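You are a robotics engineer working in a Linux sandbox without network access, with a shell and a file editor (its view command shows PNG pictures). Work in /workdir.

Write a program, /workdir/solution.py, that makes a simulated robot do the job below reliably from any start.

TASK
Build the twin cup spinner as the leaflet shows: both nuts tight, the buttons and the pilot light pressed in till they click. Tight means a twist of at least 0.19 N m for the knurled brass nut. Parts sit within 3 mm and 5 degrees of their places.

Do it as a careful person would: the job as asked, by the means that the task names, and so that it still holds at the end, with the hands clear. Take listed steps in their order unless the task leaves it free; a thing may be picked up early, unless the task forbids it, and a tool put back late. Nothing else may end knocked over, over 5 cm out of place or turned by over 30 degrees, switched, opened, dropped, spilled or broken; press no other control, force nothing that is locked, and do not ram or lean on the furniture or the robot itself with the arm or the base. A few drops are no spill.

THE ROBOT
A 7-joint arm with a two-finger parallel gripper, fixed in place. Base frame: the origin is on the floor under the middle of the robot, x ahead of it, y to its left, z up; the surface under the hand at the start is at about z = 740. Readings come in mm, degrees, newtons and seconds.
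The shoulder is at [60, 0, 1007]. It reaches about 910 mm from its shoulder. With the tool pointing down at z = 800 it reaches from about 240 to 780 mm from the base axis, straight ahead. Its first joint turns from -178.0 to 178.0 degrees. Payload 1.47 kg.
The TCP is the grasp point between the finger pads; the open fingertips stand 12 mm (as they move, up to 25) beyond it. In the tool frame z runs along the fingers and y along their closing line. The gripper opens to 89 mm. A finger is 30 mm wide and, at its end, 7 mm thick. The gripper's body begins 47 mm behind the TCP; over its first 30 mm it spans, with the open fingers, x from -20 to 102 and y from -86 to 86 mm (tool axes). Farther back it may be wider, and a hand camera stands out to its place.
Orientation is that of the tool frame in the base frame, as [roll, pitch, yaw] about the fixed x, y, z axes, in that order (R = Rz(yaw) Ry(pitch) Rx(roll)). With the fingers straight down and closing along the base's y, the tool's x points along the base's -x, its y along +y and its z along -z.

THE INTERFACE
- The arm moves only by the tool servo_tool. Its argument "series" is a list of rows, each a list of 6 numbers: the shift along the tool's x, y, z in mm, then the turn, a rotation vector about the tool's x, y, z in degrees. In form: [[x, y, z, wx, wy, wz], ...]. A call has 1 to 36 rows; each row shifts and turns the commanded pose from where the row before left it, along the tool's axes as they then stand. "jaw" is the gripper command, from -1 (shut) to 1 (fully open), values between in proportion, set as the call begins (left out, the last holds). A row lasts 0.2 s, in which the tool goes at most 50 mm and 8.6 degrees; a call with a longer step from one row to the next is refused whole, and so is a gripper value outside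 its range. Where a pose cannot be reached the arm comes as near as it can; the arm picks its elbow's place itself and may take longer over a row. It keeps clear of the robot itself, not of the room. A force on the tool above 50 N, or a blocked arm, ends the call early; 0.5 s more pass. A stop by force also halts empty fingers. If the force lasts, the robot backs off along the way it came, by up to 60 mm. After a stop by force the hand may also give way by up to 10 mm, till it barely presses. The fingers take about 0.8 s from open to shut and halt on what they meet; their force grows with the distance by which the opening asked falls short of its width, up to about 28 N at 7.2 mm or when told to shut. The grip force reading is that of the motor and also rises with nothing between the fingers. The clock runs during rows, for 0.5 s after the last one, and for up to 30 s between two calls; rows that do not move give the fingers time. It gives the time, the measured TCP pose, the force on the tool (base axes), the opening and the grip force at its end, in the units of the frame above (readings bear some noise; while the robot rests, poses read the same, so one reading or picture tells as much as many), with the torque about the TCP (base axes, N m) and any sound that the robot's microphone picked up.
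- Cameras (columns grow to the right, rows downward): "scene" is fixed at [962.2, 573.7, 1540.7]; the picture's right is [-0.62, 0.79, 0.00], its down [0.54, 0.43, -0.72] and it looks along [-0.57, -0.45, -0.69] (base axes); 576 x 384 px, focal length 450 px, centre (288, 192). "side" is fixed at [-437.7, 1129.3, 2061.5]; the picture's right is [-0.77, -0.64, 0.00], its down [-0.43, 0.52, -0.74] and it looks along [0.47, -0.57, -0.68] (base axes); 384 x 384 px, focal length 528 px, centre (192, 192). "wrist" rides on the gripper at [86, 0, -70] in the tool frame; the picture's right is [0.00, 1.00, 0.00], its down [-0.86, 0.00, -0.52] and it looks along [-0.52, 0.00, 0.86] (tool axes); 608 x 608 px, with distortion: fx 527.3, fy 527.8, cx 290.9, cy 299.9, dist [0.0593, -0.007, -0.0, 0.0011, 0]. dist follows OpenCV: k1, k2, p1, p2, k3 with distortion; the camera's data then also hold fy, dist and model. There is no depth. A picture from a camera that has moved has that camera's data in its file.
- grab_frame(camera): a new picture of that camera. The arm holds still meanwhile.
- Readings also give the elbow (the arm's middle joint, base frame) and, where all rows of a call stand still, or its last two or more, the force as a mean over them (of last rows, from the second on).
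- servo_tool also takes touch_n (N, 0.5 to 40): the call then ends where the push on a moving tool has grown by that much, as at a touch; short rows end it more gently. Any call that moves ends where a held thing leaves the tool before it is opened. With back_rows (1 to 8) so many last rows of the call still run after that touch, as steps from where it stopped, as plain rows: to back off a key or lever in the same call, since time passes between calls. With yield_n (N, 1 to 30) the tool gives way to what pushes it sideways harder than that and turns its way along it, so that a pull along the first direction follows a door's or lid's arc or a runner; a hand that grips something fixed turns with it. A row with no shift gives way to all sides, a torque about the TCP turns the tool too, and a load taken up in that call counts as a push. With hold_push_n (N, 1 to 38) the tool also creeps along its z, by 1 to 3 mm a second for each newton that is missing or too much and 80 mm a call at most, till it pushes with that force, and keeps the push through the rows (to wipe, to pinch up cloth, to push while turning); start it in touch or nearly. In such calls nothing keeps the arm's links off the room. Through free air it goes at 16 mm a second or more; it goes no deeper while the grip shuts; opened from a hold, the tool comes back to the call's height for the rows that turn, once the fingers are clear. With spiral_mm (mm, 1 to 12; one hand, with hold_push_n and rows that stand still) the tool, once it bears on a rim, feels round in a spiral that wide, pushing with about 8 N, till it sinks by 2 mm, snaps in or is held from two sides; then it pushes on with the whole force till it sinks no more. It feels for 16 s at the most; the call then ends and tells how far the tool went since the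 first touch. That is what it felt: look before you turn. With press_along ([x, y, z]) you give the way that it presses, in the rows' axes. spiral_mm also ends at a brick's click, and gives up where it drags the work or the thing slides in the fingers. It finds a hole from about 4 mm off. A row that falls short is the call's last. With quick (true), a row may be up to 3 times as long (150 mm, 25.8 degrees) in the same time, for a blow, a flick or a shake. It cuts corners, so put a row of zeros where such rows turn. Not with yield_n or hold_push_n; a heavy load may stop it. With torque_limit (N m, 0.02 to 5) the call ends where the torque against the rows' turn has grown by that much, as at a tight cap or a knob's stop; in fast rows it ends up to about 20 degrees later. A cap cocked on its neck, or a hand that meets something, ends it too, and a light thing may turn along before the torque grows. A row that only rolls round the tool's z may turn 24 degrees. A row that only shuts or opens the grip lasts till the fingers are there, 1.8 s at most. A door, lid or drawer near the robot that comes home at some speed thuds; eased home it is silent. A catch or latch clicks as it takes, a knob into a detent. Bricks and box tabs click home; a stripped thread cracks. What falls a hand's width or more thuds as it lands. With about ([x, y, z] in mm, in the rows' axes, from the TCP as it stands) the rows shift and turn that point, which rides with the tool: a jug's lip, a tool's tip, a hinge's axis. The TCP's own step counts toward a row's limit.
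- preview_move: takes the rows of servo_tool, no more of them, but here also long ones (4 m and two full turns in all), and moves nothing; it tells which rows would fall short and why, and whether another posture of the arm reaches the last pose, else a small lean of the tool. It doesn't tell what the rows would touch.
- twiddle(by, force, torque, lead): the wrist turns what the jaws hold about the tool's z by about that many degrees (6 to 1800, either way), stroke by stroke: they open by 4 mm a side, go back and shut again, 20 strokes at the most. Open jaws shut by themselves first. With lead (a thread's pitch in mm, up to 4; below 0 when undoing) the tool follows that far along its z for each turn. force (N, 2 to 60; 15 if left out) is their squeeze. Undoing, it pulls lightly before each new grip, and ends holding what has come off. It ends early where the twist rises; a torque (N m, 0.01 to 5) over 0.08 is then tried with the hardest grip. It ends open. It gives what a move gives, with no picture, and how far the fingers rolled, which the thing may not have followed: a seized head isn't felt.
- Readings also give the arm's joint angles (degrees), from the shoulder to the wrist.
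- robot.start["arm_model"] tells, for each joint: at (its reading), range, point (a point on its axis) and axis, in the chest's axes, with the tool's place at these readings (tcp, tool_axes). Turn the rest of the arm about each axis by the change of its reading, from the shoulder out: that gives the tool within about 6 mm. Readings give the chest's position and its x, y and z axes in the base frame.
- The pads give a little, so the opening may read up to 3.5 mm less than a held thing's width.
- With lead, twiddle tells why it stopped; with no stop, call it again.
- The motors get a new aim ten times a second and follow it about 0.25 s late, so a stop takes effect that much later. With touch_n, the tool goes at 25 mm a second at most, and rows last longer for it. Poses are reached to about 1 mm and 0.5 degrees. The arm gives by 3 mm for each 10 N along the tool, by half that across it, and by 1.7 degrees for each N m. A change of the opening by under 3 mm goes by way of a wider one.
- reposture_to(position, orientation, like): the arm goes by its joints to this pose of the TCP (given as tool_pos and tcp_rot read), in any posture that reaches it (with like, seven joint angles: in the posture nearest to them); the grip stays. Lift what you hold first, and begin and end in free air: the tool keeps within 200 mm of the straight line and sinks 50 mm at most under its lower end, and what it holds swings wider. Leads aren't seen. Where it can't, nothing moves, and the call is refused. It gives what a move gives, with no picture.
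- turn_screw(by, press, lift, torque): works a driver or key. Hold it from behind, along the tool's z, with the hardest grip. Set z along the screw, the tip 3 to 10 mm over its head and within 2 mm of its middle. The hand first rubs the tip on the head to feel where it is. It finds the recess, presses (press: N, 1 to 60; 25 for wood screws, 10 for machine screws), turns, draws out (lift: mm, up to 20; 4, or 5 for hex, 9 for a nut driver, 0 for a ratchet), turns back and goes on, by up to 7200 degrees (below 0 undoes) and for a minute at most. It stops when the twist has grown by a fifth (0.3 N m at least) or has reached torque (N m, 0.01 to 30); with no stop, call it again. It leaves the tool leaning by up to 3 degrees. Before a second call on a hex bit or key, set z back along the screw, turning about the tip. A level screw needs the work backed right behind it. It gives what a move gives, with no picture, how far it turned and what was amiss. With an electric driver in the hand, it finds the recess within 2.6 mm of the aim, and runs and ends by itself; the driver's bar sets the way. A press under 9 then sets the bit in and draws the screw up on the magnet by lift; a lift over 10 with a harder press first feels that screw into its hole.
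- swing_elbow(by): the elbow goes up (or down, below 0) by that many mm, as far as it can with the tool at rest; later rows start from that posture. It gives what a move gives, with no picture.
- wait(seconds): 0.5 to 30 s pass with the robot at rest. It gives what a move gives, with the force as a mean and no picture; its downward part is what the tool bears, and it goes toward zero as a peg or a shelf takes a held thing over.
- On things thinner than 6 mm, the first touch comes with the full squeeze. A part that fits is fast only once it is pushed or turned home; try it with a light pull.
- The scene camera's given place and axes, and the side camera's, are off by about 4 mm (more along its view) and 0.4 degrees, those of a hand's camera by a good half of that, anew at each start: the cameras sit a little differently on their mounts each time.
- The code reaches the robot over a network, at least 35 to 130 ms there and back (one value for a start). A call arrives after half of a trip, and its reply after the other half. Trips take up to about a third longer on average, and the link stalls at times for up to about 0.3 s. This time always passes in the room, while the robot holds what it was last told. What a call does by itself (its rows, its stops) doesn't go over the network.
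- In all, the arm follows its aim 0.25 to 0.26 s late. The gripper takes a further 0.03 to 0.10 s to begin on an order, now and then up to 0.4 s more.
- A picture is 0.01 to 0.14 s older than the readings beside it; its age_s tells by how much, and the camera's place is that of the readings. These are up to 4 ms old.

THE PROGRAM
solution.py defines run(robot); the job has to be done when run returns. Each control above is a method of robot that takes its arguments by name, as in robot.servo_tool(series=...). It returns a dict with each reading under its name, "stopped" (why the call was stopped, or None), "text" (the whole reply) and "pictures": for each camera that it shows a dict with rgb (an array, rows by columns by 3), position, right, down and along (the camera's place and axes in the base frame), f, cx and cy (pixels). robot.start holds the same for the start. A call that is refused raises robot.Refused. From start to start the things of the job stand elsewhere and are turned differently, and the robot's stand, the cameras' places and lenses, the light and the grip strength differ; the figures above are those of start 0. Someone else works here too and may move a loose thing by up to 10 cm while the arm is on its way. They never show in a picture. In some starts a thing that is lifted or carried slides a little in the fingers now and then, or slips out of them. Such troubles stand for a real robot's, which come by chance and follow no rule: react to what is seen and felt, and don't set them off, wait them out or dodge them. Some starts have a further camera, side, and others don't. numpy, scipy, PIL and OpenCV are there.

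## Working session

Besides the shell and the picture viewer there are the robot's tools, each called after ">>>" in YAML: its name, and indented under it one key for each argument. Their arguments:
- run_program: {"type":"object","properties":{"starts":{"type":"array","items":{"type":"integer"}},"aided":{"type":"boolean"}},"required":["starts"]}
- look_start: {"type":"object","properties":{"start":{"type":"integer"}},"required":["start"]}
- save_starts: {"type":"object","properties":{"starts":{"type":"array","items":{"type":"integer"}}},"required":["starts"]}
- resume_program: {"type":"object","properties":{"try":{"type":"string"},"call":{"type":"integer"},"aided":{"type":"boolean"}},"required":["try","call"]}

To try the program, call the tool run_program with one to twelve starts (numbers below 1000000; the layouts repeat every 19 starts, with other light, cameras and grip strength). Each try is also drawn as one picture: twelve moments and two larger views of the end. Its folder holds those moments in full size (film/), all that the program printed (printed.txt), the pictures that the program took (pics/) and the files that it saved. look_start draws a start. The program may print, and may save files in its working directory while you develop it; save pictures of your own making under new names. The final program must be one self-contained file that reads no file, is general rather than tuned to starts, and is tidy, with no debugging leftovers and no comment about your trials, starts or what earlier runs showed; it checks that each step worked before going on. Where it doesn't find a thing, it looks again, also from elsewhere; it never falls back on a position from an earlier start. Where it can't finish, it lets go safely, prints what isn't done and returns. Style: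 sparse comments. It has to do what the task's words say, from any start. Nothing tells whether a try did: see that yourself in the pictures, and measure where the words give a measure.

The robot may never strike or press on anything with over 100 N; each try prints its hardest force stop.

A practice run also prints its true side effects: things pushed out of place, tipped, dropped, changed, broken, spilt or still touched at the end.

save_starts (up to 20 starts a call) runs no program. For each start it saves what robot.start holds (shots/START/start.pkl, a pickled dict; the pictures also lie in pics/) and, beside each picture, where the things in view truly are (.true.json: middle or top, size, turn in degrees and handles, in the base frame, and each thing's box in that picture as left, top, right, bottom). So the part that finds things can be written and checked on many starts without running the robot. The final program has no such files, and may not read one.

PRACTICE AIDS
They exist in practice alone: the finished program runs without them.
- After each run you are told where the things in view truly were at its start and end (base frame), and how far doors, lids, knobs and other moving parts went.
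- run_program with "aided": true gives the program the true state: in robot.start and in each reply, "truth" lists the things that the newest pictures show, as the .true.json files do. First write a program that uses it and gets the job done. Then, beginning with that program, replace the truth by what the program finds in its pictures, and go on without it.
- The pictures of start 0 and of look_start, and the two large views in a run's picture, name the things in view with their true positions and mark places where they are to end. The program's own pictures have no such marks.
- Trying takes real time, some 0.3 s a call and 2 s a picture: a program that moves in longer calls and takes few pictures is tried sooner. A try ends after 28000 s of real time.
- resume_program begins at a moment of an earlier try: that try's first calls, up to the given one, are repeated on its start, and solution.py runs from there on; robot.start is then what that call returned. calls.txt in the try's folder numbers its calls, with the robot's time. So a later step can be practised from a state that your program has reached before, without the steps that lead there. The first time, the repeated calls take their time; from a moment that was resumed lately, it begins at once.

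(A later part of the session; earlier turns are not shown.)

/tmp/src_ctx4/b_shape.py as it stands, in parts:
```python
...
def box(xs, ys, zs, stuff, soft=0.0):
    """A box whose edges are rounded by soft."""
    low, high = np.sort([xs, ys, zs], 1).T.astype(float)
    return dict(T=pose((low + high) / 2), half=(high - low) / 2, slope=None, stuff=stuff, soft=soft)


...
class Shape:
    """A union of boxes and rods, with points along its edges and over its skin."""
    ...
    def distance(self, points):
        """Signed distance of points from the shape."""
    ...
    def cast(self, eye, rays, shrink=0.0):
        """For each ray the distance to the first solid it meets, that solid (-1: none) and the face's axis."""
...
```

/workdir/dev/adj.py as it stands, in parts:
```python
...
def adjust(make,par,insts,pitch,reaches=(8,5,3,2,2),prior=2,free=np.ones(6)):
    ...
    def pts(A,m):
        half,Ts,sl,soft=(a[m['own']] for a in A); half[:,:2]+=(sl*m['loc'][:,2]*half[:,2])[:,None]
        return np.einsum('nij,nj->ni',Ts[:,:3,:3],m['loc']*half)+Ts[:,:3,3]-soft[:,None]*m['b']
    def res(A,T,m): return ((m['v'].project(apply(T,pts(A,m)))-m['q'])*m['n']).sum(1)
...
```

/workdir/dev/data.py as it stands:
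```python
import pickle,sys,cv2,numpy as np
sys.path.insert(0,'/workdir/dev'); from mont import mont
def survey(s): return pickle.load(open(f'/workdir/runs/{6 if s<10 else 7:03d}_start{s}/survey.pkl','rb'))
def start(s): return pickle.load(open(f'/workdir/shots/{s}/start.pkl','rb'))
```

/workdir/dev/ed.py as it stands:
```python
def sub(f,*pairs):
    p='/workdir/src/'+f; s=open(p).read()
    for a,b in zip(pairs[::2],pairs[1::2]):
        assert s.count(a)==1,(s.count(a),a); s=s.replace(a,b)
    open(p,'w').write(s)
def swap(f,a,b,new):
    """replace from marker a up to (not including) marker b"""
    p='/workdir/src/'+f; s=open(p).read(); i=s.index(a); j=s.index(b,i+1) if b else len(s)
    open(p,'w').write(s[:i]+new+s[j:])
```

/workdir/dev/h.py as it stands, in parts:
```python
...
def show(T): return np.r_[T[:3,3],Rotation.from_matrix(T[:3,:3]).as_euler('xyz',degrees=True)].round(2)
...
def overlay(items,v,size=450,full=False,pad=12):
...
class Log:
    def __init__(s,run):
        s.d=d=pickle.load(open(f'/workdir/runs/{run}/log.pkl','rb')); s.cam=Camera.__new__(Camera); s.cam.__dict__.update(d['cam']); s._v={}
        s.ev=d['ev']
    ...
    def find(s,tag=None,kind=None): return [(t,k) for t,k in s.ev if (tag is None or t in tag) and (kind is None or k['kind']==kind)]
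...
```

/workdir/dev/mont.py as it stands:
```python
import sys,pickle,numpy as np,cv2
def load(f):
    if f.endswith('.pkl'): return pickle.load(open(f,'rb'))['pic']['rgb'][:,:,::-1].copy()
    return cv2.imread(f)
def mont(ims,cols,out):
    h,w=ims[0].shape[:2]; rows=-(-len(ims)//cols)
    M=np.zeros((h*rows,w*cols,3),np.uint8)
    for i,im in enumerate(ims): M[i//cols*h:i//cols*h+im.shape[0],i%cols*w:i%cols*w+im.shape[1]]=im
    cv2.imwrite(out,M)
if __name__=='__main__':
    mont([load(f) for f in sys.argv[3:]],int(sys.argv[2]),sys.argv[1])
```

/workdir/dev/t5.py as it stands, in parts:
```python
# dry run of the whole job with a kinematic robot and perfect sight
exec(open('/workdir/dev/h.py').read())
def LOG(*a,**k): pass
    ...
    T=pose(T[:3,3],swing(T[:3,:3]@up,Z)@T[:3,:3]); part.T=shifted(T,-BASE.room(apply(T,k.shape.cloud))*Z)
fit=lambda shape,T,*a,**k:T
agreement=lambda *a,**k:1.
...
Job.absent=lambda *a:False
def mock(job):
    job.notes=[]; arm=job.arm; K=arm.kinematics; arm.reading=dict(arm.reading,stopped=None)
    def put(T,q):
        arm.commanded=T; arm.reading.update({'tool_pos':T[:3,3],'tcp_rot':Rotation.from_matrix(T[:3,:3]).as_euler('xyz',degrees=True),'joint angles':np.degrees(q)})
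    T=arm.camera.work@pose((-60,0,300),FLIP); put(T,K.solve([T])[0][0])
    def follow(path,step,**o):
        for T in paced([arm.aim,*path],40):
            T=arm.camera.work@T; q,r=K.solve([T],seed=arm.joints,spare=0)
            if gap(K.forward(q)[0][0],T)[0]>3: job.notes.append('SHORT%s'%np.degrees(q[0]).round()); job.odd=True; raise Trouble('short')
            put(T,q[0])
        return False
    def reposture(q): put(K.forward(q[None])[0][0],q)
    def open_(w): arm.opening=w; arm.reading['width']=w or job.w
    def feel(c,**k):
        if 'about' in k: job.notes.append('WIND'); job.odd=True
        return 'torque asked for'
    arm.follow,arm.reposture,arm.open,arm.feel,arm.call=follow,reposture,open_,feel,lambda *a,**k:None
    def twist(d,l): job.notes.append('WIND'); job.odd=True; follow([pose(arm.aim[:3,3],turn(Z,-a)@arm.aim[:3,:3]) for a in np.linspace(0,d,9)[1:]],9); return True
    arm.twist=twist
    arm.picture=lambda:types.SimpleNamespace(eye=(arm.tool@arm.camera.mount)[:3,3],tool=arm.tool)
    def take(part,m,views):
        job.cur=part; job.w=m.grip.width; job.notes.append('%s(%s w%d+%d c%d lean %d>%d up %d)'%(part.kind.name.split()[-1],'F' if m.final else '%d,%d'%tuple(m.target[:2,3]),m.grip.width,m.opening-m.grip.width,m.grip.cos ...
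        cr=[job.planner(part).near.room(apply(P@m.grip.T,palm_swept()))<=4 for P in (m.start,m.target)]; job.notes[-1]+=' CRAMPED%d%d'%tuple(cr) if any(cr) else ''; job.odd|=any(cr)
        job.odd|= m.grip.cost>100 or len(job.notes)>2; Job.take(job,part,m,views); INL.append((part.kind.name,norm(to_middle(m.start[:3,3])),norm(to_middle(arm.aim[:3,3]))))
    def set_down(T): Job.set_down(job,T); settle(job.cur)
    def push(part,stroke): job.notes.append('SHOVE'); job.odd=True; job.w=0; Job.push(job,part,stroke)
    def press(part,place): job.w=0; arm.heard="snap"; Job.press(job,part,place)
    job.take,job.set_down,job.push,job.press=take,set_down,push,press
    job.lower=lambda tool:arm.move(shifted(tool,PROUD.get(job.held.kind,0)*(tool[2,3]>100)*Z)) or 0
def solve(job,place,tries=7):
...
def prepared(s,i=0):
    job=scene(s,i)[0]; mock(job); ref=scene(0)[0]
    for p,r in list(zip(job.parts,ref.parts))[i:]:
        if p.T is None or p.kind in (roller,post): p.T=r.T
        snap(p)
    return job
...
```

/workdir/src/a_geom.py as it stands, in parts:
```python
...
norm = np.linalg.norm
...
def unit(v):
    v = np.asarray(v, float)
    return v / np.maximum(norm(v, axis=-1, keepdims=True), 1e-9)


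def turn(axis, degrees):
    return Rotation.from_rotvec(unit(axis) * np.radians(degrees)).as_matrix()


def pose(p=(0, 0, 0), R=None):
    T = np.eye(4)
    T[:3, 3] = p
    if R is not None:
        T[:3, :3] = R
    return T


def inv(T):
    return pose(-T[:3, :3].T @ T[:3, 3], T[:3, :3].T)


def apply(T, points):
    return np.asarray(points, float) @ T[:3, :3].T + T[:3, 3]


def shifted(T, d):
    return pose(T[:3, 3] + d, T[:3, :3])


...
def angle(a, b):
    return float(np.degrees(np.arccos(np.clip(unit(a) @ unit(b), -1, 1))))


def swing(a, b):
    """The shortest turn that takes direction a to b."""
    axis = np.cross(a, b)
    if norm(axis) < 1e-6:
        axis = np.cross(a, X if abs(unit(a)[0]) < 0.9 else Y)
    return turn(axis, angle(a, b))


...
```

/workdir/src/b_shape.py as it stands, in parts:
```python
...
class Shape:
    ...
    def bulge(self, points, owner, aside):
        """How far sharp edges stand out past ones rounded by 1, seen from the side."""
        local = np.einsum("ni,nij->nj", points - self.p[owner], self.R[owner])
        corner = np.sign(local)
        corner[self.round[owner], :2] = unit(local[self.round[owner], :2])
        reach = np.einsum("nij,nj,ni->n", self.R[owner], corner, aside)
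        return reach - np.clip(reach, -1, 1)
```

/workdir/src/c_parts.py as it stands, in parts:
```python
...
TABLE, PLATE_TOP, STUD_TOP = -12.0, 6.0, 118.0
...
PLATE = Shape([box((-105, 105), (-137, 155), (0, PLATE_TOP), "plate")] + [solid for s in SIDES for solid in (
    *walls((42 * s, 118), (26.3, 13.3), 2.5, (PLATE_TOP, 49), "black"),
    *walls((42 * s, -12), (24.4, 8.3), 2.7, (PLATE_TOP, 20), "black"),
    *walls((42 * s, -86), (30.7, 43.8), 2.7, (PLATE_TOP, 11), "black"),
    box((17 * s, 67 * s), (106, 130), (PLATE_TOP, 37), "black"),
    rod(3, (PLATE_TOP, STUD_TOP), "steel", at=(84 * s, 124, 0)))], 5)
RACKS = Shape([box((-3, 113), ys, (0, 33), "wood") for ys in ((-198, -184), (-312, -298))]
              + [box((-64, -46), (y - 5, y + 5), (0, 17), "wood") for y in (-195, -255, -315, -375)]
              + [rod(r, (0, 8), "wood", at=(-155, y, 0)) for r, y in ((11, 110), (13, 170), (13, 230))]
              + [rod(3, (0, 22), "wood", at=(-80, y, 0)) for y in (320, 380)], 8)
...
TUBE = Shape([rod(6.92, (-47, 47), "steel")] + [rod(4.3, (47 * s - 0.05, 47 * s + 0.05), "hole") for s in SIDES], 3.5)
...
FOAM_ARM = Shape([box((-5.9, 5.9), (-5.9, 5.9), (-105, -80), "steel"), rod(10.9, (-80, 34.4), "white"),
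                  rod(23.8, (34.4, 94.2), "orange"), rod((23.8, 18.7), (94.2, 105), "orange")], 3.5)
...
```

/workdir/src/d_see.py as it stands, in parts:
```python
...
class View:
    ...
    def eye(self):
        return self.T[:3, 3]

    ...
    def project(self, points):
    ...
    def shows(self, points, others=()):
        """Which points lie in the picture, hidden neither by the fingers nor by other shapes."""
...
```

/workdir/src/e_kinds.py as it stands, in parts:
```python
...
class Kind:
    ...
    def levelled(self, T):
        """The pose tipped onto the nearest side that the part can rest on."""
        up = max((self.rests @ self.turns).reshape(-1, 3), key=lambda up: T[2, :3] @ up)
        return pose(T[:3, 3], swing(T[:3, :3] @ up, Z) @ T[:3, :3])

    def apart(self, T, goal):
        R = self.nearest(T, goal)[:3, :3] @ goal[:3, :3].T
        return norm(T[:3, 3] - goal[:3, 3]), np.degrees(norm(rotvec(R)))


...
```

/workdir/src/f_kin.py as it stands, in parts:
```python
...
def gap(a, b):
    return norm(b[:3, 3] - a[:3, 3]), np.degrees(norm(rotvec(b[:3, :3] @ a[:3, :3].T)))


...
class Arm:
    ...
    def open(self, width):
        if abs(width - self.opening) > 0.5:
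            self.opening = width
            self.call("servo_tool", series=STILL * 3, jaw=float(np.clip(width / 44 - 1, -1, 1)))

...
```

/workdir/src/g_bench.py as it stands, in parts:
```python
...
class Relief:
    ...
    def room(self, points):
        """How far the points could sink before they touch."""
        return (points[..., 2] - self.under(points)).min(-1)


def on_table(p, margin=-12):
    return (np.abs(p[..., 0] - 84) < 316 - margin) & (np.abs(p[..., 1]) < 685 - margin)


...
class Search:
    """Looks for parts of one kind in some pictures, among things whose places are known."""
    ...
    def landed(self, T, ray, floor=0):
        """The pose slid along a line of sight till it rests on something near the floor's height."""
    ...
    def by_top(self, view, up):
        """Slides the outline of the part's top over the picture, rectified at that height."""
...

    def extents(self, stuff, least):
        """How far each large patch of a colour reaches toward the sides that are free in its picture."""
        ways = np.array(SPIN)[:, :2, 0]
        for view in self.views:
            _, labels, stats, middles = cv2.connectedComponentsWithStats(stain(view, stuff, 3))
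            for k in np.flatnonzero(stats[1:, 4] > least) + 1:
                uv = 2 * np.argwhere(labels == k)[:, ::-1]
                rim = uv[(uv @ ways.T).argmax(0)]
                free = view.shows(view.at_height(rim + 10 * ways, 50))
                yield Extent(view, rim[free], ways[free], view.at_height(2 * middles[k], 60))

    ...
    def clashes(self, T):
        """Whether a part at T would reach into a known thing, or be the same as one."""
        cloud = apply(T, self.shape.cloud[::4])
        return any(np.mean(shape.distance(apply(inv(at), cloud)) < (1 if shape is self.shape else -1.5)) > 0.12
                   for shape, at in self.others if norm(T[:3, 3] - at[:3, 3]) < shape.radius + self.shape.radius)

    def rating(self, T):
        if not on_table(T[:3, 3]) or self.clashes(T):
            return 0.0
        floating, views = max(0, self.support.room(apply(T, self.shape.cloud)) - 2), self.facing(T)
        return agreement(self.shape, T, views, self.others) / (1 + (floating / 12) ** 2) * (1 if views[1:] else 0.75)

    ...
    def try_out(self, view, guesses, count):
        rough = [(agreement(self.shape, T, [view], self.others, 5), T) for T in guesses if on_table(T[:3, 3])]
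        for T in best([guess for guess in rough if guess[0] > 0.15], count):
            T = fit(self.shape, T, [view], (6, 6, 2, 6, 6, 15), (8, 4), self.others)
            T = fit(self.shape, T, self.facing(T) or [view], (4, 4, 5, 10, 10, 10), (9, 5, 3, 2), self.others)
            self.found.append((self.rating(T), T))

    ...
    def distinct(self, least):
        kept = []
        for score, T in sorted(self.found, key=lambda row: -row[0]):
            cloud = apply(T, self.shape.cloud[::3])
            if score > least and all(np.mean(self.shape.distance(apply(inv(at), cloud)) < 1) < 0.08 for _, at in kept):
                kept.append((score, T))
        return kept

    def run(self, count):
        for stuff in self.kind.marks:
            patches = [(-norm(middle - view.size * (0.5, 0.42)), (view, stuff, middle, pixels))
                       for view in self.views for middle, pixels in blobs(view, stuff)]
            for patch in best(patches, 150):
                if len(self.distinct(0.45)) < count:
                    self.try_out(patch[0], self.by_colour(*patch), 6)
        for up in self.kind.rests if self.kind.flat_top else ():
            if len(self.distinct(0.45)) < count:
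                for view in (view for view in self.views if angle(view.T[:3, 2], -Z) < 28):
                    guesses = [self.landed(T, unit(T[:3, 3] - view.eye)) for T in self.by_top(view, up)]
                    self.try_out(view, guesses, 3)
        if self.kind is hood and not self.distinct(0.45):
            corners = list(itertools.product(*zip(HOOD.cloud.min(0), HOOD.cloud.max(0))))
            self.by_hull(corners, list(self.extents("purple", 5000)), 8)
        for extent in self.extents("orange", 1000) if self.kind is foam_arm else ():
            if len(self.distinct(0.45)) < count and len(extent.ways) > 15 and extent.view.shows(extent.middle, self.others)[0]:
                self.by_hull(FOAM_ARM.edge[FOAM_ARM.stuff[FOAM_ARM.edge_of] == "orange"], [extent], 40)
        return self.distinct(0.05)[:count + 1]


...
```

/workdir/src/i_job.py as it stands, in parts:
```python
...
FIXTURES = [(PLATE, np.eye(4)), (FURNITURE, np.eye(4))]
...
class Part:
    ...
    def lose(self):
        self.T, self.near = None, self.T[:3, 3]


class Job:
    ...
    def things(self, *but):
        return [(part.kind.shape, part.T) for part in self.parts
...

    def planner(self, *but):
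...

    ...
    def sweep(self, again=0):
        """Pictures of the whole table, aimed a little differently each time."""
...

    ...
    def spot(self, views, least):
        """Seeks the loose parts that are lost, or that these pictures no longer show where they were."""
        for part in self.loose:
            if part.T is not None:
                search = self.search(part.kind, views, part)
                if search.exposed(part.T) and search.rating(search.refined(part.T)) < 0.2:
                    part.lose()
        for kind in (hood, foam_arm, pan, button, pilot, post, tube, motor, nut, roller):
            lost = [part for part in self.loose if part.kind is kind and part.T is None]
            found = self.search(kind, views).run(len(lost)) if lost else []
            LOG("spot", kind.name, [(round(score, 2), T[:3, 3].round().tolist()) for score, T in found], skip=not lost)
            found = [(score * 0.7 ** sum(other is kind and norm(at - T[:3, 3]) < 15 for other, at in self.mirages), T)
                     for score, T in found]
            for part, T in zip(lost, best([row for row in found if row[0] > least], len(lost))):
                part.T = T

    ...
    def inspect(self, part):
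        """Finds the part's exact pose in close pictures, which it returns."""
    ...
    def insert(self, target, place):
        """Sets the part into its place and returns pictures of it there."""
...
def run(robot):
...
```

```bash
cd /workdir && export OMP_NUM_THREADS=1 OPENBLAS_NUM_THREADS=1; cat > dev/t33.py <<'E'
# dry runs: foam arm dropped anywhere on its way, settled on the relief by tilt
import sys; A=sys.argv[1:]; sys.argv=['x']
exec(open('/workdir/dev/t5.py').read())
if A[0]=='0':
    job=prepared(10,19); part,place=job.parts[19],job.places[19]
    part.T=pose((96,-186,40),swing(Z,np.array([.15,-.95,.28]))); print(solve(job,place,8))
    for s in (0,2,7,10,1):
        job=prepared(s,19); job.parts[19].lose(); out=[]
        for again in range(6):
            try: job.sweep(again); out.append('ok')
            except Trouble as e: out.append(str(e))
        print(s,out,flush=True)
for seed in range(int(A[0]),int(A[1])):
    rng=np.random.default_rng(seed); s=int(rng.integers(19)); i=int(rng.choice([18,19]))
    job=prepared(s,i); place=job.places[i]; part=min((p for p in job.loose if p.kind is place.kind),key=lambda p:gap(p.T,place.T)[0]); k=part.kind; rel=job.planner(part).relief; T0=part.T
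    p=T0[:3,3]+rng.uniform(0,1)*(place.T-T0)[:3,3]+rng.normal(size=3)*25; yaw=rng.normal()*20; roll=rng.uniform(0,90)
    def rest(d):
        T=pose(p+(d[0],d[1],0),turn(Z,yaw+d[2])@turn(X,90-d[3])@turn(Z,roll)); T=shifted(T,-rel.room(apply(T,k.shape.cloud))*Z); return T
    d=np.zeros(4)
    for it in range(120):
        c=[d]+[d+rng.normal(size=4)*(1.5,1,1,2) for _ in range(12)]; d=min(c,key=lambda e:rest(e)[2,3]+.15*norm((e-d)[:3]))
    part.T=rest(d); ok,txt=solve(job,place,8); print(seed,'L%d'%s,txt,flush=True)
E
(timeout 400 python3 dev/t33.py 0 14 > /tmp/a.txt 2>&1 &) ; timeout 400 python3 dev/t33.py 14 40 > /tmp/b.txt 2>&1; sleep 5; cat /tmp/a.txt /tmp/b.txt | cut -c1-220
```

```text
(True, '   foam arm [  96 -186   40] tilt 73: arm(F w21+17 c0 lean 6>21 up 90) 1s')
0 ['ok', 'ok', 'ok', 'ok', 'ok', 'ok']
2 ['ok', 'ok', 'ok', 'ok', 'ok', 'ok']
7 ['ok', 'ok', 'ok', 'ok', 'ok', 'ok']
10 ['ok', 'ok', 'ok', 'ok', 'ok', 'ok']
1 ['ok', 'ok', 'ok', 'ok', 'ok', 'ok']
0 L16    foam arm [  20 -209   46] tilt 83: arm(F w47+17 c40 lean 10>33 up 90) 0s
1 L8    foam arm [-16 -59  50] tilt 104: arm(F w21+17 c5 lean 15>15 up 90) 0s
14 L2    foam arm [ -50 -262   28] tilt 86: arm(F w21+17 c0 lean 13>21 up 90) 1s
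15 L17    foam arm [-52 -90  51] tilt 101: arm(F w21+17 c0 lean 15>15 up 90) 0s
16 L10    foam arm [  -2 -141   43] tilt 72: arm(F w47+17 c40 lean 20>0 up 90) 0s
17 L14    foam arm [ -26 -266   20] tilt 83: arm(F w21+17 c0 lean 10>33 up 90) 0s
18 L16    foam arm [  40 -117   43] tilt 78: arm(F w21+17 c0 lean 34>0 up 90) 0s
19 L11    foam arm [ 56 -57  32] tilt 78: arm(F w47+17 c40 lean 12>15 up 90) 0s
20 L16    foam arm [  63 -153   45] tilt 71: arm(F w21+17 c5 lean 9>15 up 90) 0s
21 L5    foam arm [-71 -86  47] tilt 104: arm(F w21+17 c5 lean 22>21 up 90) 0s
22 L14    foam arm [ -12 -247   43] tilt 91: arm(F w21+17 c0 lean 2>15 up 90) 0s
23 L0    foam arm [ -48 -181   27] tilt 87: arm(F w21+17 c5 lean 28>33 up 90) 0s
24 L7    foam arm [ -11 -173   22] tilt 86: arm(F w47+17 c40 lean 12>0 up 90) 0s
25 L9    foam arm [  95 -286   30] tilt 89: arm(F w21+17 c0 lean 6>0 up 90) 0s
26 L16    foam arm [  51 -179   42] tilt 82: arm(F w21+17 c0 lean 34>0 up 90) 0s
27 L0    foam arm [  19 -229   49] tilt 83: arm(F w21+17 c0 lean 7>0 up 90) 0s
28 L12    foam arm [-31 -65  55] tilt 101: arm(F w21+17 c5 lean 12>15 up 90) 0s
29 L17    foam arm [  30 -152   46] tilt 73: arm(F w21+6 c5 lean 20>21 up 90) 0s
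30 L2    foam arm [  -1 -174   48] tilt 77: arm(F w21+17 c0 lean 14>21 up 90) 0s
31 L10    foam arm [  25 -293   43] tilt 88: arm(F w21+17 c0 lean 5>0 up 90) 0s
32 L16    foam arm [  26 -115   27] tilt 89: arm(F w21+10 c5 lean 12>15 up 90) 0s
33 L16    foam arm [  46 -129   44] tilt 77: arm(F w21+17 c0 lean 7>21 up 90) 0s
34 L1    foam arm [106 -40  24] tilt 80: arm(F w21+17 c0 lean 7>21 up 90) 0s
35 L1    foam arm [  52 -141   46] tilt 76: arm(F w21+17 c0 lean 11>33 up 90) 0s
36 L7    foam arm [  19 -184   43] tilt 83: arm(F w21+17 c0 lean 28>15 up 90) 0s
37 L3    foam arm [-34 -99  47] tilt 102: arm(F w21+17 c0 lean 13>0 up 90) 0s
38 L4    foam arm [  40 -216   47] tilt 83: arm(F w21+17 c0 lean 6>15 up 90) 0s
39 L18    foam arm [ -25 -170   23] tilt 87: arm(F w47+17 c40 lean 14>0 up 90) 0s
```

```bash
cd /workdir && export OMP_NUM_THREADS=1 OPENBLAS_NUM_THREADS=1; cat > dev/t34.py <<'E'
# search for fallen parts in rendered pictures
import sys; A=sys.argv[1:]; sys.argv=['x']
t5=open('/workdir/dev/t5.py').read(); a=t5.index('fit=lambda'); b=t5.index('def mock')
exec(t5[:a]+t5[b:])
from scipy.spatial import ConvexHull
COL=dict(steel=(150,150,152),black=(28,28,28),hole=(25,25,25),brass=(170,125,35),purple=(100,50,120),label=(200,200,200),red=(170,35,35),green=(30,150,60),
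 grey=(100,100,102),yellow=(190,150,25),pink=(190,105,145),white=(200,200,200),orange=(200,105,25),plate=(205,165,105),wood=(180,153,118),card=(200,200,200),wall=(150,150,150),air=(0,0,0))
BOARD=Shape([box((-200,140),(-421,421),(TABLE,0),'wood')],60)
PIC=dict(start(0)['pictures']['wrist']); RAYS=[]
def render(arm,things,rng):
    v=View(dict(PIC),arm.camera,arm.measured,88)
    if not RAYS: RAYS.append((v.rays(np.mgrid[0:608,0:608][::-1].reshape(2,-1).T)@v.T[:3,:3]).reshape(608,608,3))
    rays=RAYS[0]@v.T[:3,:3].T; eye=v.eye; depth=np.full((608,608),1e8); im=np.zeros((608,608,3))+(125,130,142)
    g=eye+rays*(-eye[2]/np.minimum(rays[...,2:],-.01)); on=(abs(g[...,0]+30)<170)&(abs(g[...,1])<421)
    im[on]=(np.array(COL['wood'])*(1+.05*np.sin(g[...,:1]/3+2*np.sin(g[...,1:2]/70))+.04*np.sin(g[...,:1]/7.7)))[on]
    for sh,T in things+[(v.fingers,v.tool)]:
        uv=v.project(apply(T,sh.cloud)); lo=np.clip(uv.min(0)-8,0,608).astype(int); hi=np.clip(uv.max(0)+9,0,608).astype(int)
        for x in range(lo[0],hi[0],48):
          for y in range(lo[1],hi[1],48):
            if not (abs(uv-(x+24,y+24))<(60 if sh is v.fingers else 38)).all(1).any(): continue
            S=np.s_[y:min(y+48,hi[1]),x:min(x+48,hi[0])]; r=rays[S].reshape(-1,3); e=apply(inv(T),eye); rl=r@T[:3,:3]
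            d,so,ax=sh.cast(e,rl); loc=np.einsum('ni,nij->nj',e+rl*np.minimum(d,1e4)[:,None]-sh.p[so],sh.R[so])
            n=np.eye(3)[ax]*np.sign(loc); rd=sh.round[so]&(ax<2); n[rd]=unit(loc[rd]*(1,1,0)); n=np.einsum('nij,nj->ni',sh.R[so],n)@T[:3,:3].T
            c=np.array([COL[s] for s in sh.stuff])[so]*(.62+.42*n@unit((.3,.2,1)))[:,None]; m=(d<depth[S].ravel()).reshape(depth[S].shape)
            im[S][m]=c.reshape(*m.shape,3)[m]; depth[S][m]=d.reshape(m.shape)[m]
    im=np.clip(cv2.GaussianBlur(im,(0,0),.8)+rng.normal(size=im.shape)*2,0,255).astype(np.uint8)
    return View(dict(PIC,rgb=im),arm.camera,arm.measured,88)
@functools.lru_cache(None)
def com(k):
    c=k.shape.cloud; p=np.random.default_rng(0).uniform(c.min(0),c.max(0),(40000,3)); return p[k.shape.distance(p)<0].mean(0)
def fall(k,rel,p,R,rng):
    c=k.shape.cloud-com(k)
    def h(p,R): return -rel.room(c@R.T+p*(1,1,0))
    z=h(p,R)
    for it in range(260):
        for _ in range(6):
            s=rng.choice([.3,1,2]); dp=rng.normal(size=3)*s; w=rng.normal(size=3)*s*1.5/k.shape.radius; R2=Rotation.from_rotvec(w).as_matrix()@R; z2=h(p+dp,R2)
            if z2+.12*norm(dp[:2])<z: p,R,z=p+dp,R2,z2
    return pose(p*(1,1,0)+z*Z-R@com(k),R)
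def case(seed):
    rng=np.random.default_rng(seed); s=int(rng.integers(19)); i=[1,3,4,6,7,9,11,15,17,19][seed%10]
    job=prepared(s,i); place=job.places[i]; part=min((p for p in job.loose if p.kind is place.kind),key=lambda p:gap(p.T,place.T)[0]); k=part.kind; rel=job.planner(part).relief; T0=part.T
    for n in range(25):
        p=T0[:3,3]+rng.uniform(0,1.1)*(place.T-T0)[:3,3]
        T=fall(k,rel,p+rng.normal(size=3)*25,Rotation.from_rotvec(rng.normal(size=3)*(.3 if k.shape.radius>100 else 1)).as_matrix()@place.T[:3,:3],rng)
        if on_table(T[:3,3],8) and T[0,3]<150 and (gap(k.levelled(T),T)[1]>9 or apply(T,k.shape.cloud)[:,2].min()>10): break
    truth=[(PLATE,np.eye(4)),(RACKS,np.eye(4)),(k.shape,T)]+job.things(part); job.arm.camera.gain=np.ones(3,np.float32); pics=[]
    def picture(): pics.append(render(job.arm,truth,rng)); return pics[-1]
    job.arm.picture=picture; job.w=0; part.T,part.near=None,p
    return job,part,T,pics,s
if A:
  for seed in (range(int(A[0]),int(A[1])) if len(A)==2 and A[0]!='x' else map(int,A[1:])):
    t=time.time(); job,part,T,pics,s=case(seed); k=part.kind; res=[]
    for n in range(2):
        try: job.inspect(part); res.append('err %.1f %.0f'%k.apart(part.T,T)); break
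        except Trouble as e: res.append(str(e))
    ok=part.T is not None and k.apart(part.T,T)[0]<2 and k.apart(part.T,T)[1]<8
    print('  ' if ok else '**',seed,'L%d'%s,k.name,T[:3,3].round().astype(int),'aslant %d'%gap(k.levelled(T),T)[1],'up %d'%angle(T[:3,2],Z),res,len(pics),'pics %ds'%(time.time()-t),flush=True)
    cv2.imwrite(f'/tmp/syn{seed}.png',np.hstack([overlay([(k.shape,T)],v,300,pad=60) for v in pics[:4]]))
E
(timeout 560 python3 dev/t34.py 0 20 > /tmp/a.txt 2>&1 &) ; timeout 560 python3 dev/t34.py 20 40 > /tmp/b.txt 2>&1; sleep 5; cat /tmp/a.txt /tmp/b.txt | cut -c1-220
```

```text
   0 L16 motor [-23 166  25] aslant 15 up 82 ['err 0.7 1'] 6 pics 15s
** 1 L8 spacer tube [-81  96  34] aslant 28 up 61 ['err 485.1 31'] 83 pics 120s
   2 L15 hood [-37 129 115] aslant 29 up 29 ['err 0.0 0'] 6 pics 19s
   3 L15 nut [-94 109 111] aslant 0 up 0 ['err 0.0 0'] 6 pics 9s
   4 L13 pilot light [-42 134 112] aslant 1 up 89 ['err 0.1 0'] 6 pics 8s
   5 L12 button [-57 105 115] aslant 0 up 0 ['err 0.0 0'] 6 pics 8s
   6 L8 roller post [-34 -46  16] aslant 0 up 89 ['err 0.0 0'] 6 pics 10s
   20 L16 motor [ 62 262  31] aslant 31 up 90 ['err 0.3 0'] 6 pics 11s
** 21 L5 spacer tube [-75 117  41] aslant 39 up 50 ['err 121.5 88'] 6 pics 9s
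   22 L14 hood [-21 191  70] aslant 27 up 68 ['err 0.0 0'] 6 pics 23s
   23 L0 nut [-12 106 111] aslant 0 up 179 ['err 0.0 1'] 7 pics 10s
   24 L7 pilot light [ -7 113 112] aslant 2 up 89 ['err 0.2 0'] 6 pics 9s
   25 L9 button [-62 137 115] aslant 0 up 0 ['err 0.1 0'] 6 pics 8s
   26 L16 roller post [-54 -35  20] aslant 19 up 72 ['err 0.0 0'] 6 pics 10s
   27 L0 roller [ -68 -183    9] aslant 5 up 90 ['err 0.1 0'] 6 pics 8s
** 28 L12 drip pan [-46 -54  39] aslant 41 up 41 ['err 0.8 178'] 6 pics 8s
   29 L17 foam arm [   5 -100   36] aslant 16 up 76 ['err 0.1 0'] 6 pics 15s
   30 L2 motor [ 30 223 121] aslant 0 up 90 ['err 0.1 0'] 6 pics 8s
   31 L10 spacer tube [-35 292   7] aslant 4 up 90 ['err 0.1 0'] 6 pics 7s
   32 L16 hood [-61 453  51] aslant 19 up 19 ['err 0.0 0'] 6 pics 6s
   33 L16 nut [-76 142 111] aslant 0 up 179 ['err 0.0 0'] 6 pics 7s
   34 L1 pilot light [ 67 140 115] aslant 0 up 0 ['err 0.1 0'] 6 pics 7s
   35 L1 button [-46 128 115] aslant 7 up 90 ['err 0.3 0'] 6 pics 8s
   36 L7 roller post [-117  -39   27] aslant 12 up 12 ['err 0.1 0'] 6 pics 7s
   37 L3 roller [ -33 -103   15] aslant 6 up 90 ['err 0.1 0'] 6 pics 9s
   38 L4 drip pan [ -64 -190   22] aslant 33 up 33 ['err 0.8 5'] 6 pics 7s
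   39 L18 foam arm [ -49 -117   35] aslant 13 up 76 ['err 0.0 0'] 6 pics 8s
```

```bash
cd /workdir && export OMP_NUM_THREADS=1 OPENBLAS_NUM_THREADS=1; cat > dev/t35.py <<'E'
import sys; B=sys.argv[1:]; sys.argv=['x']
exec(open('/workdir/dev/t34.py').read())
sys.path.insert(0,'/workdir/dev')
from mont import mont
def LOG(*a,**k):
    if a[0] in('inspect','spot') and not k.get('skip'): print(*a)
SHOW=show
ims=[]
for seed in map(int,B):
    job,part,T,pics,s=case(seed); k=part.kind; print(seed,show(T))
    try: job.inspect(part)
    except Trouble as e: print(e)
    ims+=[overlay([(k.shape,T)],v,300,pad=60) for v in pics[:3]]+[overlay([(k.shape,T if part.T is None else part.T)],v,300,pad=60) for v in pics[-2:]]
mont(ims,5,'/tmp/o.png')
E
python3 dev/t35.py 21 28; cat /tmp/a.txt | tail -13 | cut -c1-200
```

```text
21 [-75.07 117.11  41.01 -40.19  34.01  32.51]
spot spacer tube [(np.float64(0.81), [5.0, 200.0, 2.0]), (np.float64(0.21), [-77.0, 109.0, 59.0])]
inspect spacer tube [  4.73 200.08   2.16 176.17 -90.     0.  ] 0.6855139222020775 99.0
28 [ -45.61  -54.29   39.32  -38.84   17.33 -155.63]
spot drip pan [(np.float64(0.59), [-46.0, -55.0, 41.0]), (np.float64(0.11), [-44.0, -46.0, 57.0])]
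inspect drip pan [ -45.79  -54.61   40.03  143.26   16.76 -155.66] 0.6026145633261859 14.264406176878254
   0 L16 motor [-23 166  25] aslant 15 up 82 ['err 0.7 1'] 6 pics 15s
** 1 L8 spacer tube [-81  96  34] aslant 28 up 61 ['err 485.1 31'] 83 pics 120s
   2 L15 hood [-37 129 115] aslant 29 up 29 ['err 0.0 0'] 6 pics 19s
   3 L15 nut [-94 109 111] aslant 0 up 0 ['err 0.0 0'] 6 pics 9s
   4 L13 pilot light [-42 134 112] aslant 1 up 89 ['err 0.1 0'] 6 pics 8s
   5 L12 button [-57 105 115] aslant 0 up 0 ['err 0.0 0'] 6 pics 8s
   6 L8 roller post [-34 -46  16] aslant 0 up 89 ['err 0.0 0'] 6 pics 10s
   7 L17 roller [-44 -41  15] aslant 3 up 90 ['err 0.2 0'] 6 pics 19s
   8 L13 drip pan [ -76 -210   18] aslant 22 up 22 ['err 0.4 1'] 6 pics 6s
   9 L8 foam arm [ -28 -141   23] aslant 27 up 88 ['err 0.0 0'] 6 pics 7s/workdir/dev/t35.py:11: UserWarning: Gimbal lock detected. Setting third angle to zero since it is not possible to uniquely determine all angles.
  try: job.inspect(part)
```

View /tmp/o.png

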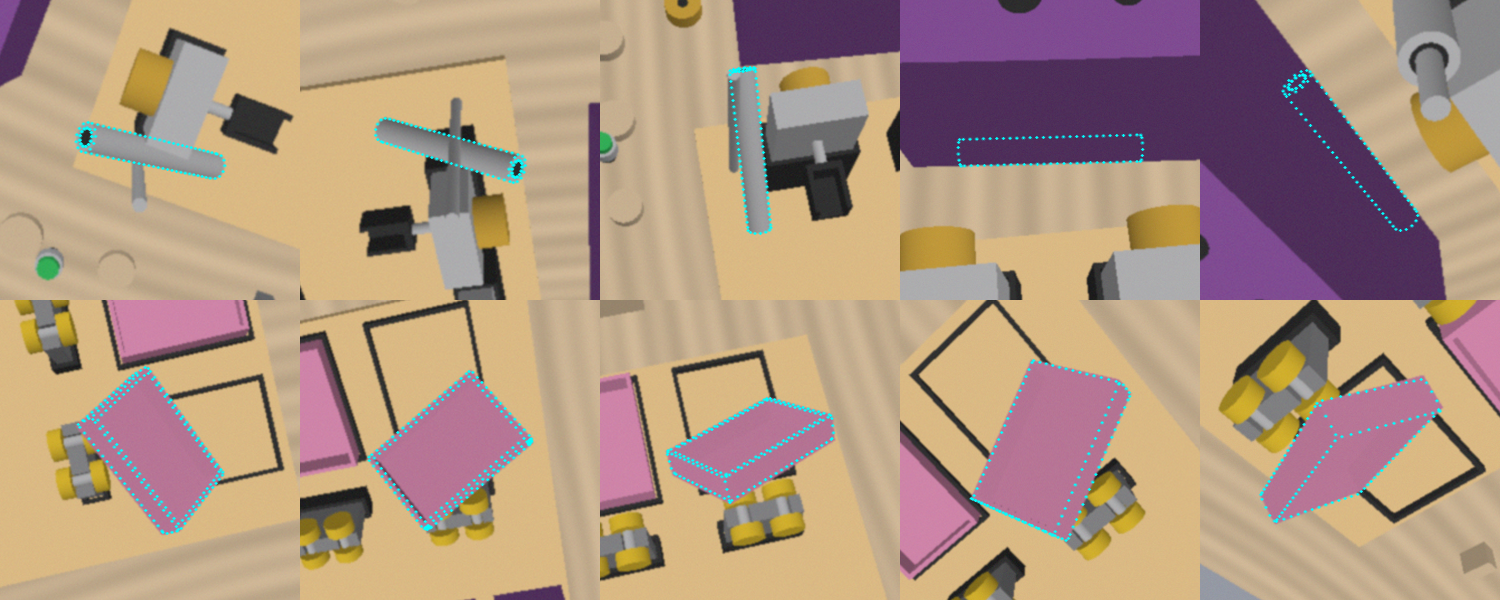

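```bash
cd /workdir && export OMP_NUM_THREADS=1 OPENBLAS_NUM_THREADS=1; python3 dev/falls.py 14 | cut -c1-190; tail -10 /tmp/a.txt | cut -c1-200; python3 -c "import cv2; print(cv2.__version__, hasattr(cv2,'createLineSegmentDetector'))"
```

```text
14_1 motor [-78 528  44] > [-42 103  92] servo 3.5s end [-55 618  11  90   0 165]
14_1 pan [-135 -340   29] > [ 42 -86  35] wait 1.6s end [ -20 -251   16  -20    0  -80]
15_19 motor [-156  468   44] > [-42 103  92] repos 2.8s end [ 12 235  31 -90 -34 -13]
15_19 motor [  5 242  55] > [-162  537   43] repos 0.7s end [-49 222  31  90 -34 -55]
15_28 motor [ 90 303  68] > [ 18 118 104] servo 1.0s end [-27  24  44 118 -50 149]
15_28 motor [-146  457   57] > [ 60 118 105] repos 1.6s end [ -6   5  44   9 -90 -88]
15_28 motor [-169 -489   28] > [ 42 104  85] repos 1.8s end None
15_30 motor [ 54 403  51] > [-148 -225   51] servo 3.9s end [ 39 470  11 -90   0  67]
15_30 motor [-162 -120   55] > [-182 -138   55] repos 0.7s end [-151 -155   26    0    0   21]
15_30 nut [-148 -224   27] > [-122 -230   30] servo 1.0s end [-160 -160   12 -180  -90 -154]
15_33 motor [-54 469  46] > [-155  374   58] repos 3.1s end [-71 462  14   0   0  36]
15_33 arm [  15 -250   47] > [-42  21  81] wait 1.6s end [  12 -289   32  -94   -8 -170]
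15_34 tube [ 66 296  31] > [-143  499   19] servo 2.0s end [-80 380  47   0   0   0]
15_34 button [ 93 353  32] > [-20 267  32] servo 2.1s end [ 132  397   11 -180  -90  126]
18_25 motor [-143  459   33] > [-169  521   24] wait 1.5s end [-133  514   20   90  -34   81]
18_25 motor [-162  490   28] > [-42 104  85] wait 1.5s end [-98 309  23  90   0  98]
18_25 motor [-60 234  59] > [-42 107  95] repos 1.7s end [  7 278  23  90   0 128]
18_25 pan [-187 -434   26] > [-42 -86  35] servo 1.1s end [-42 -86  14   0   0  90]
18_29 light [-139  -96   33] > [  1 123 130] servo 2.6s end [-140  -96   10    8    4    1]
18_29 button [-156  412   33] > [-37 123 130] repos 2.2s end [-56 252  11   7  -2  76]
18_33 motor [-160  366   59] > [ 42 107  95] servo 2.6s end [-161  365   26    0    0 -119]
20_40 motor [116 335  59] > [ 42 107  95] repos 1.2s end [115 334  26   0   0 -90]
20_40 nut [-223   88   20] > [-134 -248   33] repos 2.5s end [-137 -116    7    0    0  148]
20_53 motor [171 339  43] > [ 42 103  92] repos 2.1s end [ 195  368   26   45  -90 -134]
20_53 nut [ 92 436  21] > [-147  300   30] repos 1.1s end [242 454   0   0 -90 -95]
20_54 hood [-100  551   79] > [-152  562   92] repos 1.9s end [-103  568   36 -180    0  176]
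21_38 button [  8 307  33] > [ 37 124 130] repos 2.0s end [ 41 164  10   0   0  -5]
21_38 button [-45 250  33] > [ 37 124 130] servo 0.8s end [ 17 167  10   0   0  -8]
21_39 arm [  95 -247   50] > [-42  21  84] wait 1.6s end [  52 -285   41  -36  -88  124]
21_42 button [-183  235   34] > [-33 126 130] repos 2.3s end [-80 247  11   0   0   8]
21_51 arm [  15 -248   46] > [41 21 81] repos 0.8s end [  15 -287   31  -93  -44 -178]
22_60 hood [ 10 218  93] > [  0 124  99] servo 2.9s end [ 13 230  48   0   0 -93]
22_61 light [ 21 329  33] > [  0 124 130] servo 1.0s end [-13 329  11   0   0  -5]
22_61 button [-183  235   33] > [-33 126 130] wait 1.5s end [-106  288   11    0  -90  -45]
22_61 pan [-175 -437   25] > [-42 -86  35] wait 1.6s end [ -38 -114   18    0    0   67]
22_62 pan [-172 -189   28] > [ 42 -86  35] servo 1.1s end [ -98 -185   18    0  -14    7]
22_62 pan [-104 -186   37] > [ 42 -86  35] wait 1.6s end [ 42 -86  14   0   0  90]
22_62 pan [-127 -369   28] > [-42 -86  35] wait 1.6s end [-42 -98  19   0   0  94]
22_62 arm [  95 -247   46] > [-42  22  81] wait 1.5s end [ -16 -285   20   -9  -83  101]
22_66 motor [ 90 304  65] > [ 19 118 101] servo 0.8s end [ 42 303  26   0   0 -64]
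22_66 pan [-140 -340   28] > [-42 -86  35] repos 3.6s end [-48 -98  18   4   4  79]
22_67 motor [ 31 256  59] > [ 42 107  95] servo 2.6s end [  30  255   26    0    0 -151]
23_67 arm [  15 -248   46] > [42 22 81] repos 1.0s end [ -14 -285   20  -66  -74  158]
23_70 light [-225  276   21] > [ -4 123 130] servo 3.5s end [-190  330    9  -84  -90    0]
23_71 button [-133  297   33] > [-38 124 130] servo 3.2s end [-89 295  12  -6  -4  11]
23_71 pan [-151 -204   28] > [ 42 -86  35] servo 3.1s end [ 39 -90  19   0   0  93]
23_74 motor [ 50 416  52] > [-160  300   52] servo 4.5s end [ 16 405  26   0   0  74]
23_79 nut [ -7 290  28] > [-84 124 132] wait 1.6s end [-13 291   7   0   0 -66]
23_83 motor [183 288  47] > [ 42 107  95] servo 5.5s end [155 320  21   0 -48 180]
23_83 pan [-165 -135   28] > [ 42 -86  35] wait 1.6s end [-100 -136   14    0    0   94]
27_105 motor [164 280  46] > [ 31 286  58] servo 3.4s end [180 256  10   1  25 -31]
27_92 pan [-171 -168   28] > [ 42 -86  35] servo 3.1s end [ 56 -86  17  -7   0  92]
27_96 pan [-213 -178   26] > [-135 -340   29] servo 3.2s end [ -91 -226    8    0    0  -91]
27_96 nut [-231  332   18] > [-11 345  29] wait 1.6s end [-32 332  13 180 -90  62]
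** 1 L8 spacer tube [-81  96  34] aslant 28 up 61 ['err 485.1 31'] 83 pics 120s
   2 L15 hood [-37 129 115] aslant 29 up 29 ['err 0.0 0'] 6 pics 19s
   3 L15 nut [-94 109 111] aslant 0 up 0 ['err 0.0 0'] 6 pics 9s
   4 L13 pilot light [-42 134 112] aslant 1 up 89 ['err 0.1 0'] 6 pics 8s
   5 L12 button [-57 105 115] aslant 0 up 0 ['err 0.0 0'] 6 pics 8s
   6 L8 roller post [-34 -46  16] aslant 0 up 89 ['err 0.0 0'] 6 pics 10s
   7 L17 roller [-44 -41  15] aslant 3 up 90 ['err 0.2 0'] 6 pics 19s
   8 L13 drip pan [ -76 -210   18] aslant 22 up 22 ['err 0.4 1'] 6 pics 6s
   9 L8 foam arm [ -28 -141   23] aslant 27 up 88 ['err 0.0 0'] 6 pics 7s
   10 L14 motor [ 56 363  23] aslant 25 up 25 ['err 1.1 1'] 6 pics 8s
4.12.0 True
```

```bash
cd /workdir && export OMP_NUM_THREADS=1 OPENBLAS_NUM_THREADS=1; pkill -f t34.py; python3 - <<'E'
exec(open('dev/ed.py').read())
sub('g_bench.py','''    def extents(self, stuff, least):
''','''    def leaning(self, view, T):
        """Poses of a rod that look much like T, but slid along and propped up at one end."""
        ray, axis = unit(T[:3, 3] - view.eye), T[:3, 2]
        return [self.landed(pose(T[:3, 3] + slide * axis, turn(np.cross(ray, axis), tip) @ T[:3, :3]), ray)
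                for slide in range(-20, 21, 10) for tip in range(-60, 61, 12)]

    def extents(self, stuff, least):
''','''        if not on_table(T[:3, 3]) or self.clashes(T):
            return 0.0
''','''        if not on_table(T[:3, 3]) or self.clashes(T) or self.hidden(T):
            return 0.0
''','''    def rating(self, T):
''','''    def hidden(self, T):
        return not any(view.shows(apply(T, self.shape.cloud[::5]), self.others).mean() > 0.25 for view in self.views)

    def rating(self, T):
''','''        for up in self.kind.rests if self.kind.flat_top else ():
            if len(self.distinct(0.45)) < count:
                for view in (view for view in self.views if angle(view.T[:3, 2], -Z) < 28):
''','''        steep = [view for view in self.views if angle(view.T[:3, 2], -Z) < 28]
        for up in self.kind.rests if self.kind.flat_top else ():
            if len(self.distinct(0.45)) < count:
                for view in steep:
''','''        if self.kind is hood and not self.distinct(0.45):
''','''        for view in steep if self.kind is tube else ():
            if len(self.distinct(0.45)) < count:
                self.try_out(view, [T for flat in self.by_top(view, X) for T in self.leaning(view, flat)], 5)
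        if self.kind is hood and not self.distinct(0.45):
''')
E
(timeout 400 python3 dev/t34.py x 1 11 41 51 61 71 > /tmp/a.txt 2>&1 &) ; timeout 400 python3 dev/t34.py x 21 81 91 101 111 121 > /tmp/b.txt 2>&1; while pgrep -f t34.py >/dev/null; do sleep 2; done; cat /tmp/a.txt /tmp/b.txt | cut -c1-220
```

```text
   1 L8 spacer tube [-81  96  34] aslant 28 up 61 ['err 0.0 0'] 6 pics 10s
** 11 L2 spacer tube [-37 229 105] aslant 1 up 89 ['err 147.0 21'] 26 pics 37s
   41 L12 spacer tube [-75 162  29] aslant 29 up 60 ['err 0.0 0'] 6 pics 9s
** 51 L7 spacer tube [-76 235 105] aslant 5 up 90 ['err 176.4 35'] 81 pics 115s
** 61 L8 spacer tube [-49 224 105] aslant 6 up 90 ['err 124.3 44'] 6 pics 9s
** 71 L18 spacer tube [-53 213 105] aslant 1 up 89 ['err 238.4 63'] 26 pics 86s
** 21 L5 spacer tube [-75 117  41] aslant 39 up 50 ['err 107.6 88'] 6 pics 11s
** 81 L1 spacer tube [-42 220 105] aslant 1 up 90 ['err 240.1 57'] 55 pics 86s
   91 L13 spacer tube [-76 155  30] aslant 31 up 121 ['err 0.0 0'] 6 pics 9s
   101 L5 spacer tube [-101  237   20] aslant 0 up 89 ['err 0.1 0'] 6 pics 7s
   111 L9 spacer tube [-75 117  43] aslant 42 up 132 ['err 0.1 0'] 6 pics 10s
** 121 L5 spacer tube [-40 158 100] aslant 9 up 96 ['err 434.3 13'] 61 pics 106s
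```

```bash
cd /workdir && export OMP_NUM_THREADS=1 OPENBLAS_NUM_THREADS=1; cat > dev/t36.py <<'E'
import sys
exec(open('/workdir/dev/h.py').read())
def LOG(*a,**k): pass
K={k.name:k for k in (motor,tube,hood,nut,button,pilot,post,roller,pan,foam_arm)}
runs=sorted(glob.glob('/workdir/runs/02[237]_*'))[int(sys.argv[1])::2]
for d in runs:
    if not os.path.exists(d+'/log.pkl'): continue
    L=Log(os.path.basename(d)); low=(9,'')
    for t,k in L.find(('inspect',)):
        oth=FIXTURES+[(K[n].shape if isinstance(n,str) else n,T) for n,T in k['others']]; vs=[L.v(i) for i in k['views']]
        low=min(low,(max(v.shows(apply(k['T'],K[k['kind']].shape.cloud[::5]),oth).mean() for v in vs).round(2),k['kind']))
    t,k=L.find(('inspect',))[0]
    oth=[(K[n].shape,T) for n,T in k['others']]+[(K[k['kind']].shape,k['T'])]
    vs=[L.v(i) for i in range(21)]; t0=time.time()
    f=Search(tube,vs,FIXTURES+[o for o in oth if o[0] is not TUBE]).run(3); t1=time.time()
    g=Search(foam_arm,vs,FIXTURES+[o for o in oth if o[0] is not FOAM_ARM]).run(3)
    print(os.path.basename(d),low,[(round(float(a),2),T[:2,3].round().astype(int).tolist(),int(angle(T[:3,2],Z))) for a,T in f],[round(float(a),2) for a,T in g],int(t1-t0),int(time.time()-t1),flush=True)
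E
(timeout 550 python3 dev/t36.py 0 > /tmp/a.txt 2>&1 &) ; timeout 550 python3 dev/t36.py 1 > /tmp/b.txt 2>&1; while pgrep -f t36.py >/dev/null; do sleep 2; done; cat /tmp/a.txt /tmp/b.txt | cut -c1-230
```

```text
Traceback (most recent call last):
  File "/workdir/dev/t36.py", line 10, in <module>
    oth=FIXTURES+[(K[n].shape if isinstance(n,str) else n,T) for n,T in k['others']]; vs=[L.v(i) for i in k['views']]
                   ~^^^
KeyError: 'MOTOR'
Traceback (most recent call last):
  File "/workdir/dev/t36.py", line 10, in <module>
    oth=FIXTURES+[(K[n].shape if isinstance(n,str) else n,T) for n,T in k['others']]; vs=[L.v(i) for i in k['views']]
                   ~^^^
KeyError: 'MOTOR'
```

```bash
cd /workdir && export OMP_NUM_THREADS=1 OPENBLAS_NUM_THREADS=1; sed -i 's/K\[n\]\.shape/globals()[n]/g' dev/t36.py
(timeout 550 python3 dev/t36.py 0 > /tmp/a.txt 2>&1 &) ; timeout 550 python3 dev/t36.py 1 > /tmp/b.txt 2>&1; while pgrep -f t36.py >/dev/null; do sleep 2; done; cat /tmp/a.txt /tmp/b.txt | sed 's/np.float64//' | cut -c1-200
```

```text
022_start43 ((0.9), 'pilot light') [(0.83, [-80, 380], 0), (0.76, [-80, 320], 0), (0.48, [109, 688], 90), (0.36, [-187, 341], 87)] [0.65, 0.6] 17 24
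022_start59 ((1.0), 'button') [(0.82, [-80, 320], 0), (0.8, [-80, 380], 0), (0.46, [108, 689], 89), (0.33, [62, 247], 88)] [0.66, 0.63] 13 36
022_start61 ((0.88), 'drip pan') [(0.8, [-80, 320], 0), (0.79, [-80, 380], 0), (0.42, [-188, 340], 88), (0.39, [-64, -684], 99)] [0.68, 0.66] 42 43
022_start63 ((1.0), 'button') [(0.8, [-80, 320], 0), (0.75, [-80, 380], 0), (0.48, [-186, 336], 79), (0.41, [63, 248], 91)] [0.65, 0.65] 40 40
022_start65 ((1.0), 'button') [(0.84, [-80, 380], 0), (0.78, [-80, 320], 0), (0.34, [29, 257], 91), (0.32, [90, -253], 78)] [0.64, 0.56] 45 26
022_start67 ((1.0), 'hood') [(0.77, [-80, 320], 0), (0.75, [-80, 380], 0), (0.43, [26, 246], 89), (0.35, [-58, 148], 95)] [0.6, 0.57] 40 28
023_start67 ((1.0), 'button') [(0.78, [-80, 320], 0), (0.75, [-80, 380], 0), (0.37, [87, 251], 104), (0.34, [-58, 148], 95)] [0.6, 0.57] 38 30
022_start58 ((0.83), 'button') [(0.8, [-80, 380], 0), (0.76, [-80, 320], 0), (0.61, [125, 684], 112), (0.49, [112, 678], 127)] [0.65, 0.61] 42 30
022_start60 ((1.0), 'button') [(0.77, [-80, 380], 0), (0.75, [-80, 320], 0), (0.31, [32, -244], 88), (0.3, [-224, 109], 89)] [0.65, 0.63] 40 26
022_start62 ((0.87), 'drip pan') [(0.84, [-80, 380], 0), (0.71, [-80, 320], 0), (0.48, [98, 676], 130), (0.39, [150, 141], 89)] [0.67, 0.61] 37 46
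022_start64 ((1.0), 'button') [(0.81, [-80, 320], 0), (0.76, [-80, 380], 0), (0.45, [131, -372], 89), (0.41, [-99, 108], 87)] [0.63, 0.62] 12 26
022_start66 ((1.0), 'button') [(0.87, [-80, 320], 0), (0.84, [-80, 380], 0), (0.61, [-43, 198], 90), (0.34, [31, 149], 91)] [0.69, 0.65] 17 29
022_start68 ((1.0), 'button') [(0.84, [-80, 320], 0), (0.83, [-80, 380], 0), (0.6, [-43, 198], 89), (0.57, [63, 238], 90)] [0.58, 0.51] 15 31
023_start69 ((1.0), 'button') [(0.76, [-80, 320], 0), (0.75, [-80, 380], 0), (0.69, [-32, 217], 89), (0.43, [-98, 108], 87)] [0.63, 0.57] 13 26
023_start71 ((0.96), 'motor') [(0.82, [-80, 380], 0), (0.77, [-80, 320], 0), (0.42, [-186, 340], 92), (0.4, [92, 274], 96)] [0.57, 0.51] 37 30
```

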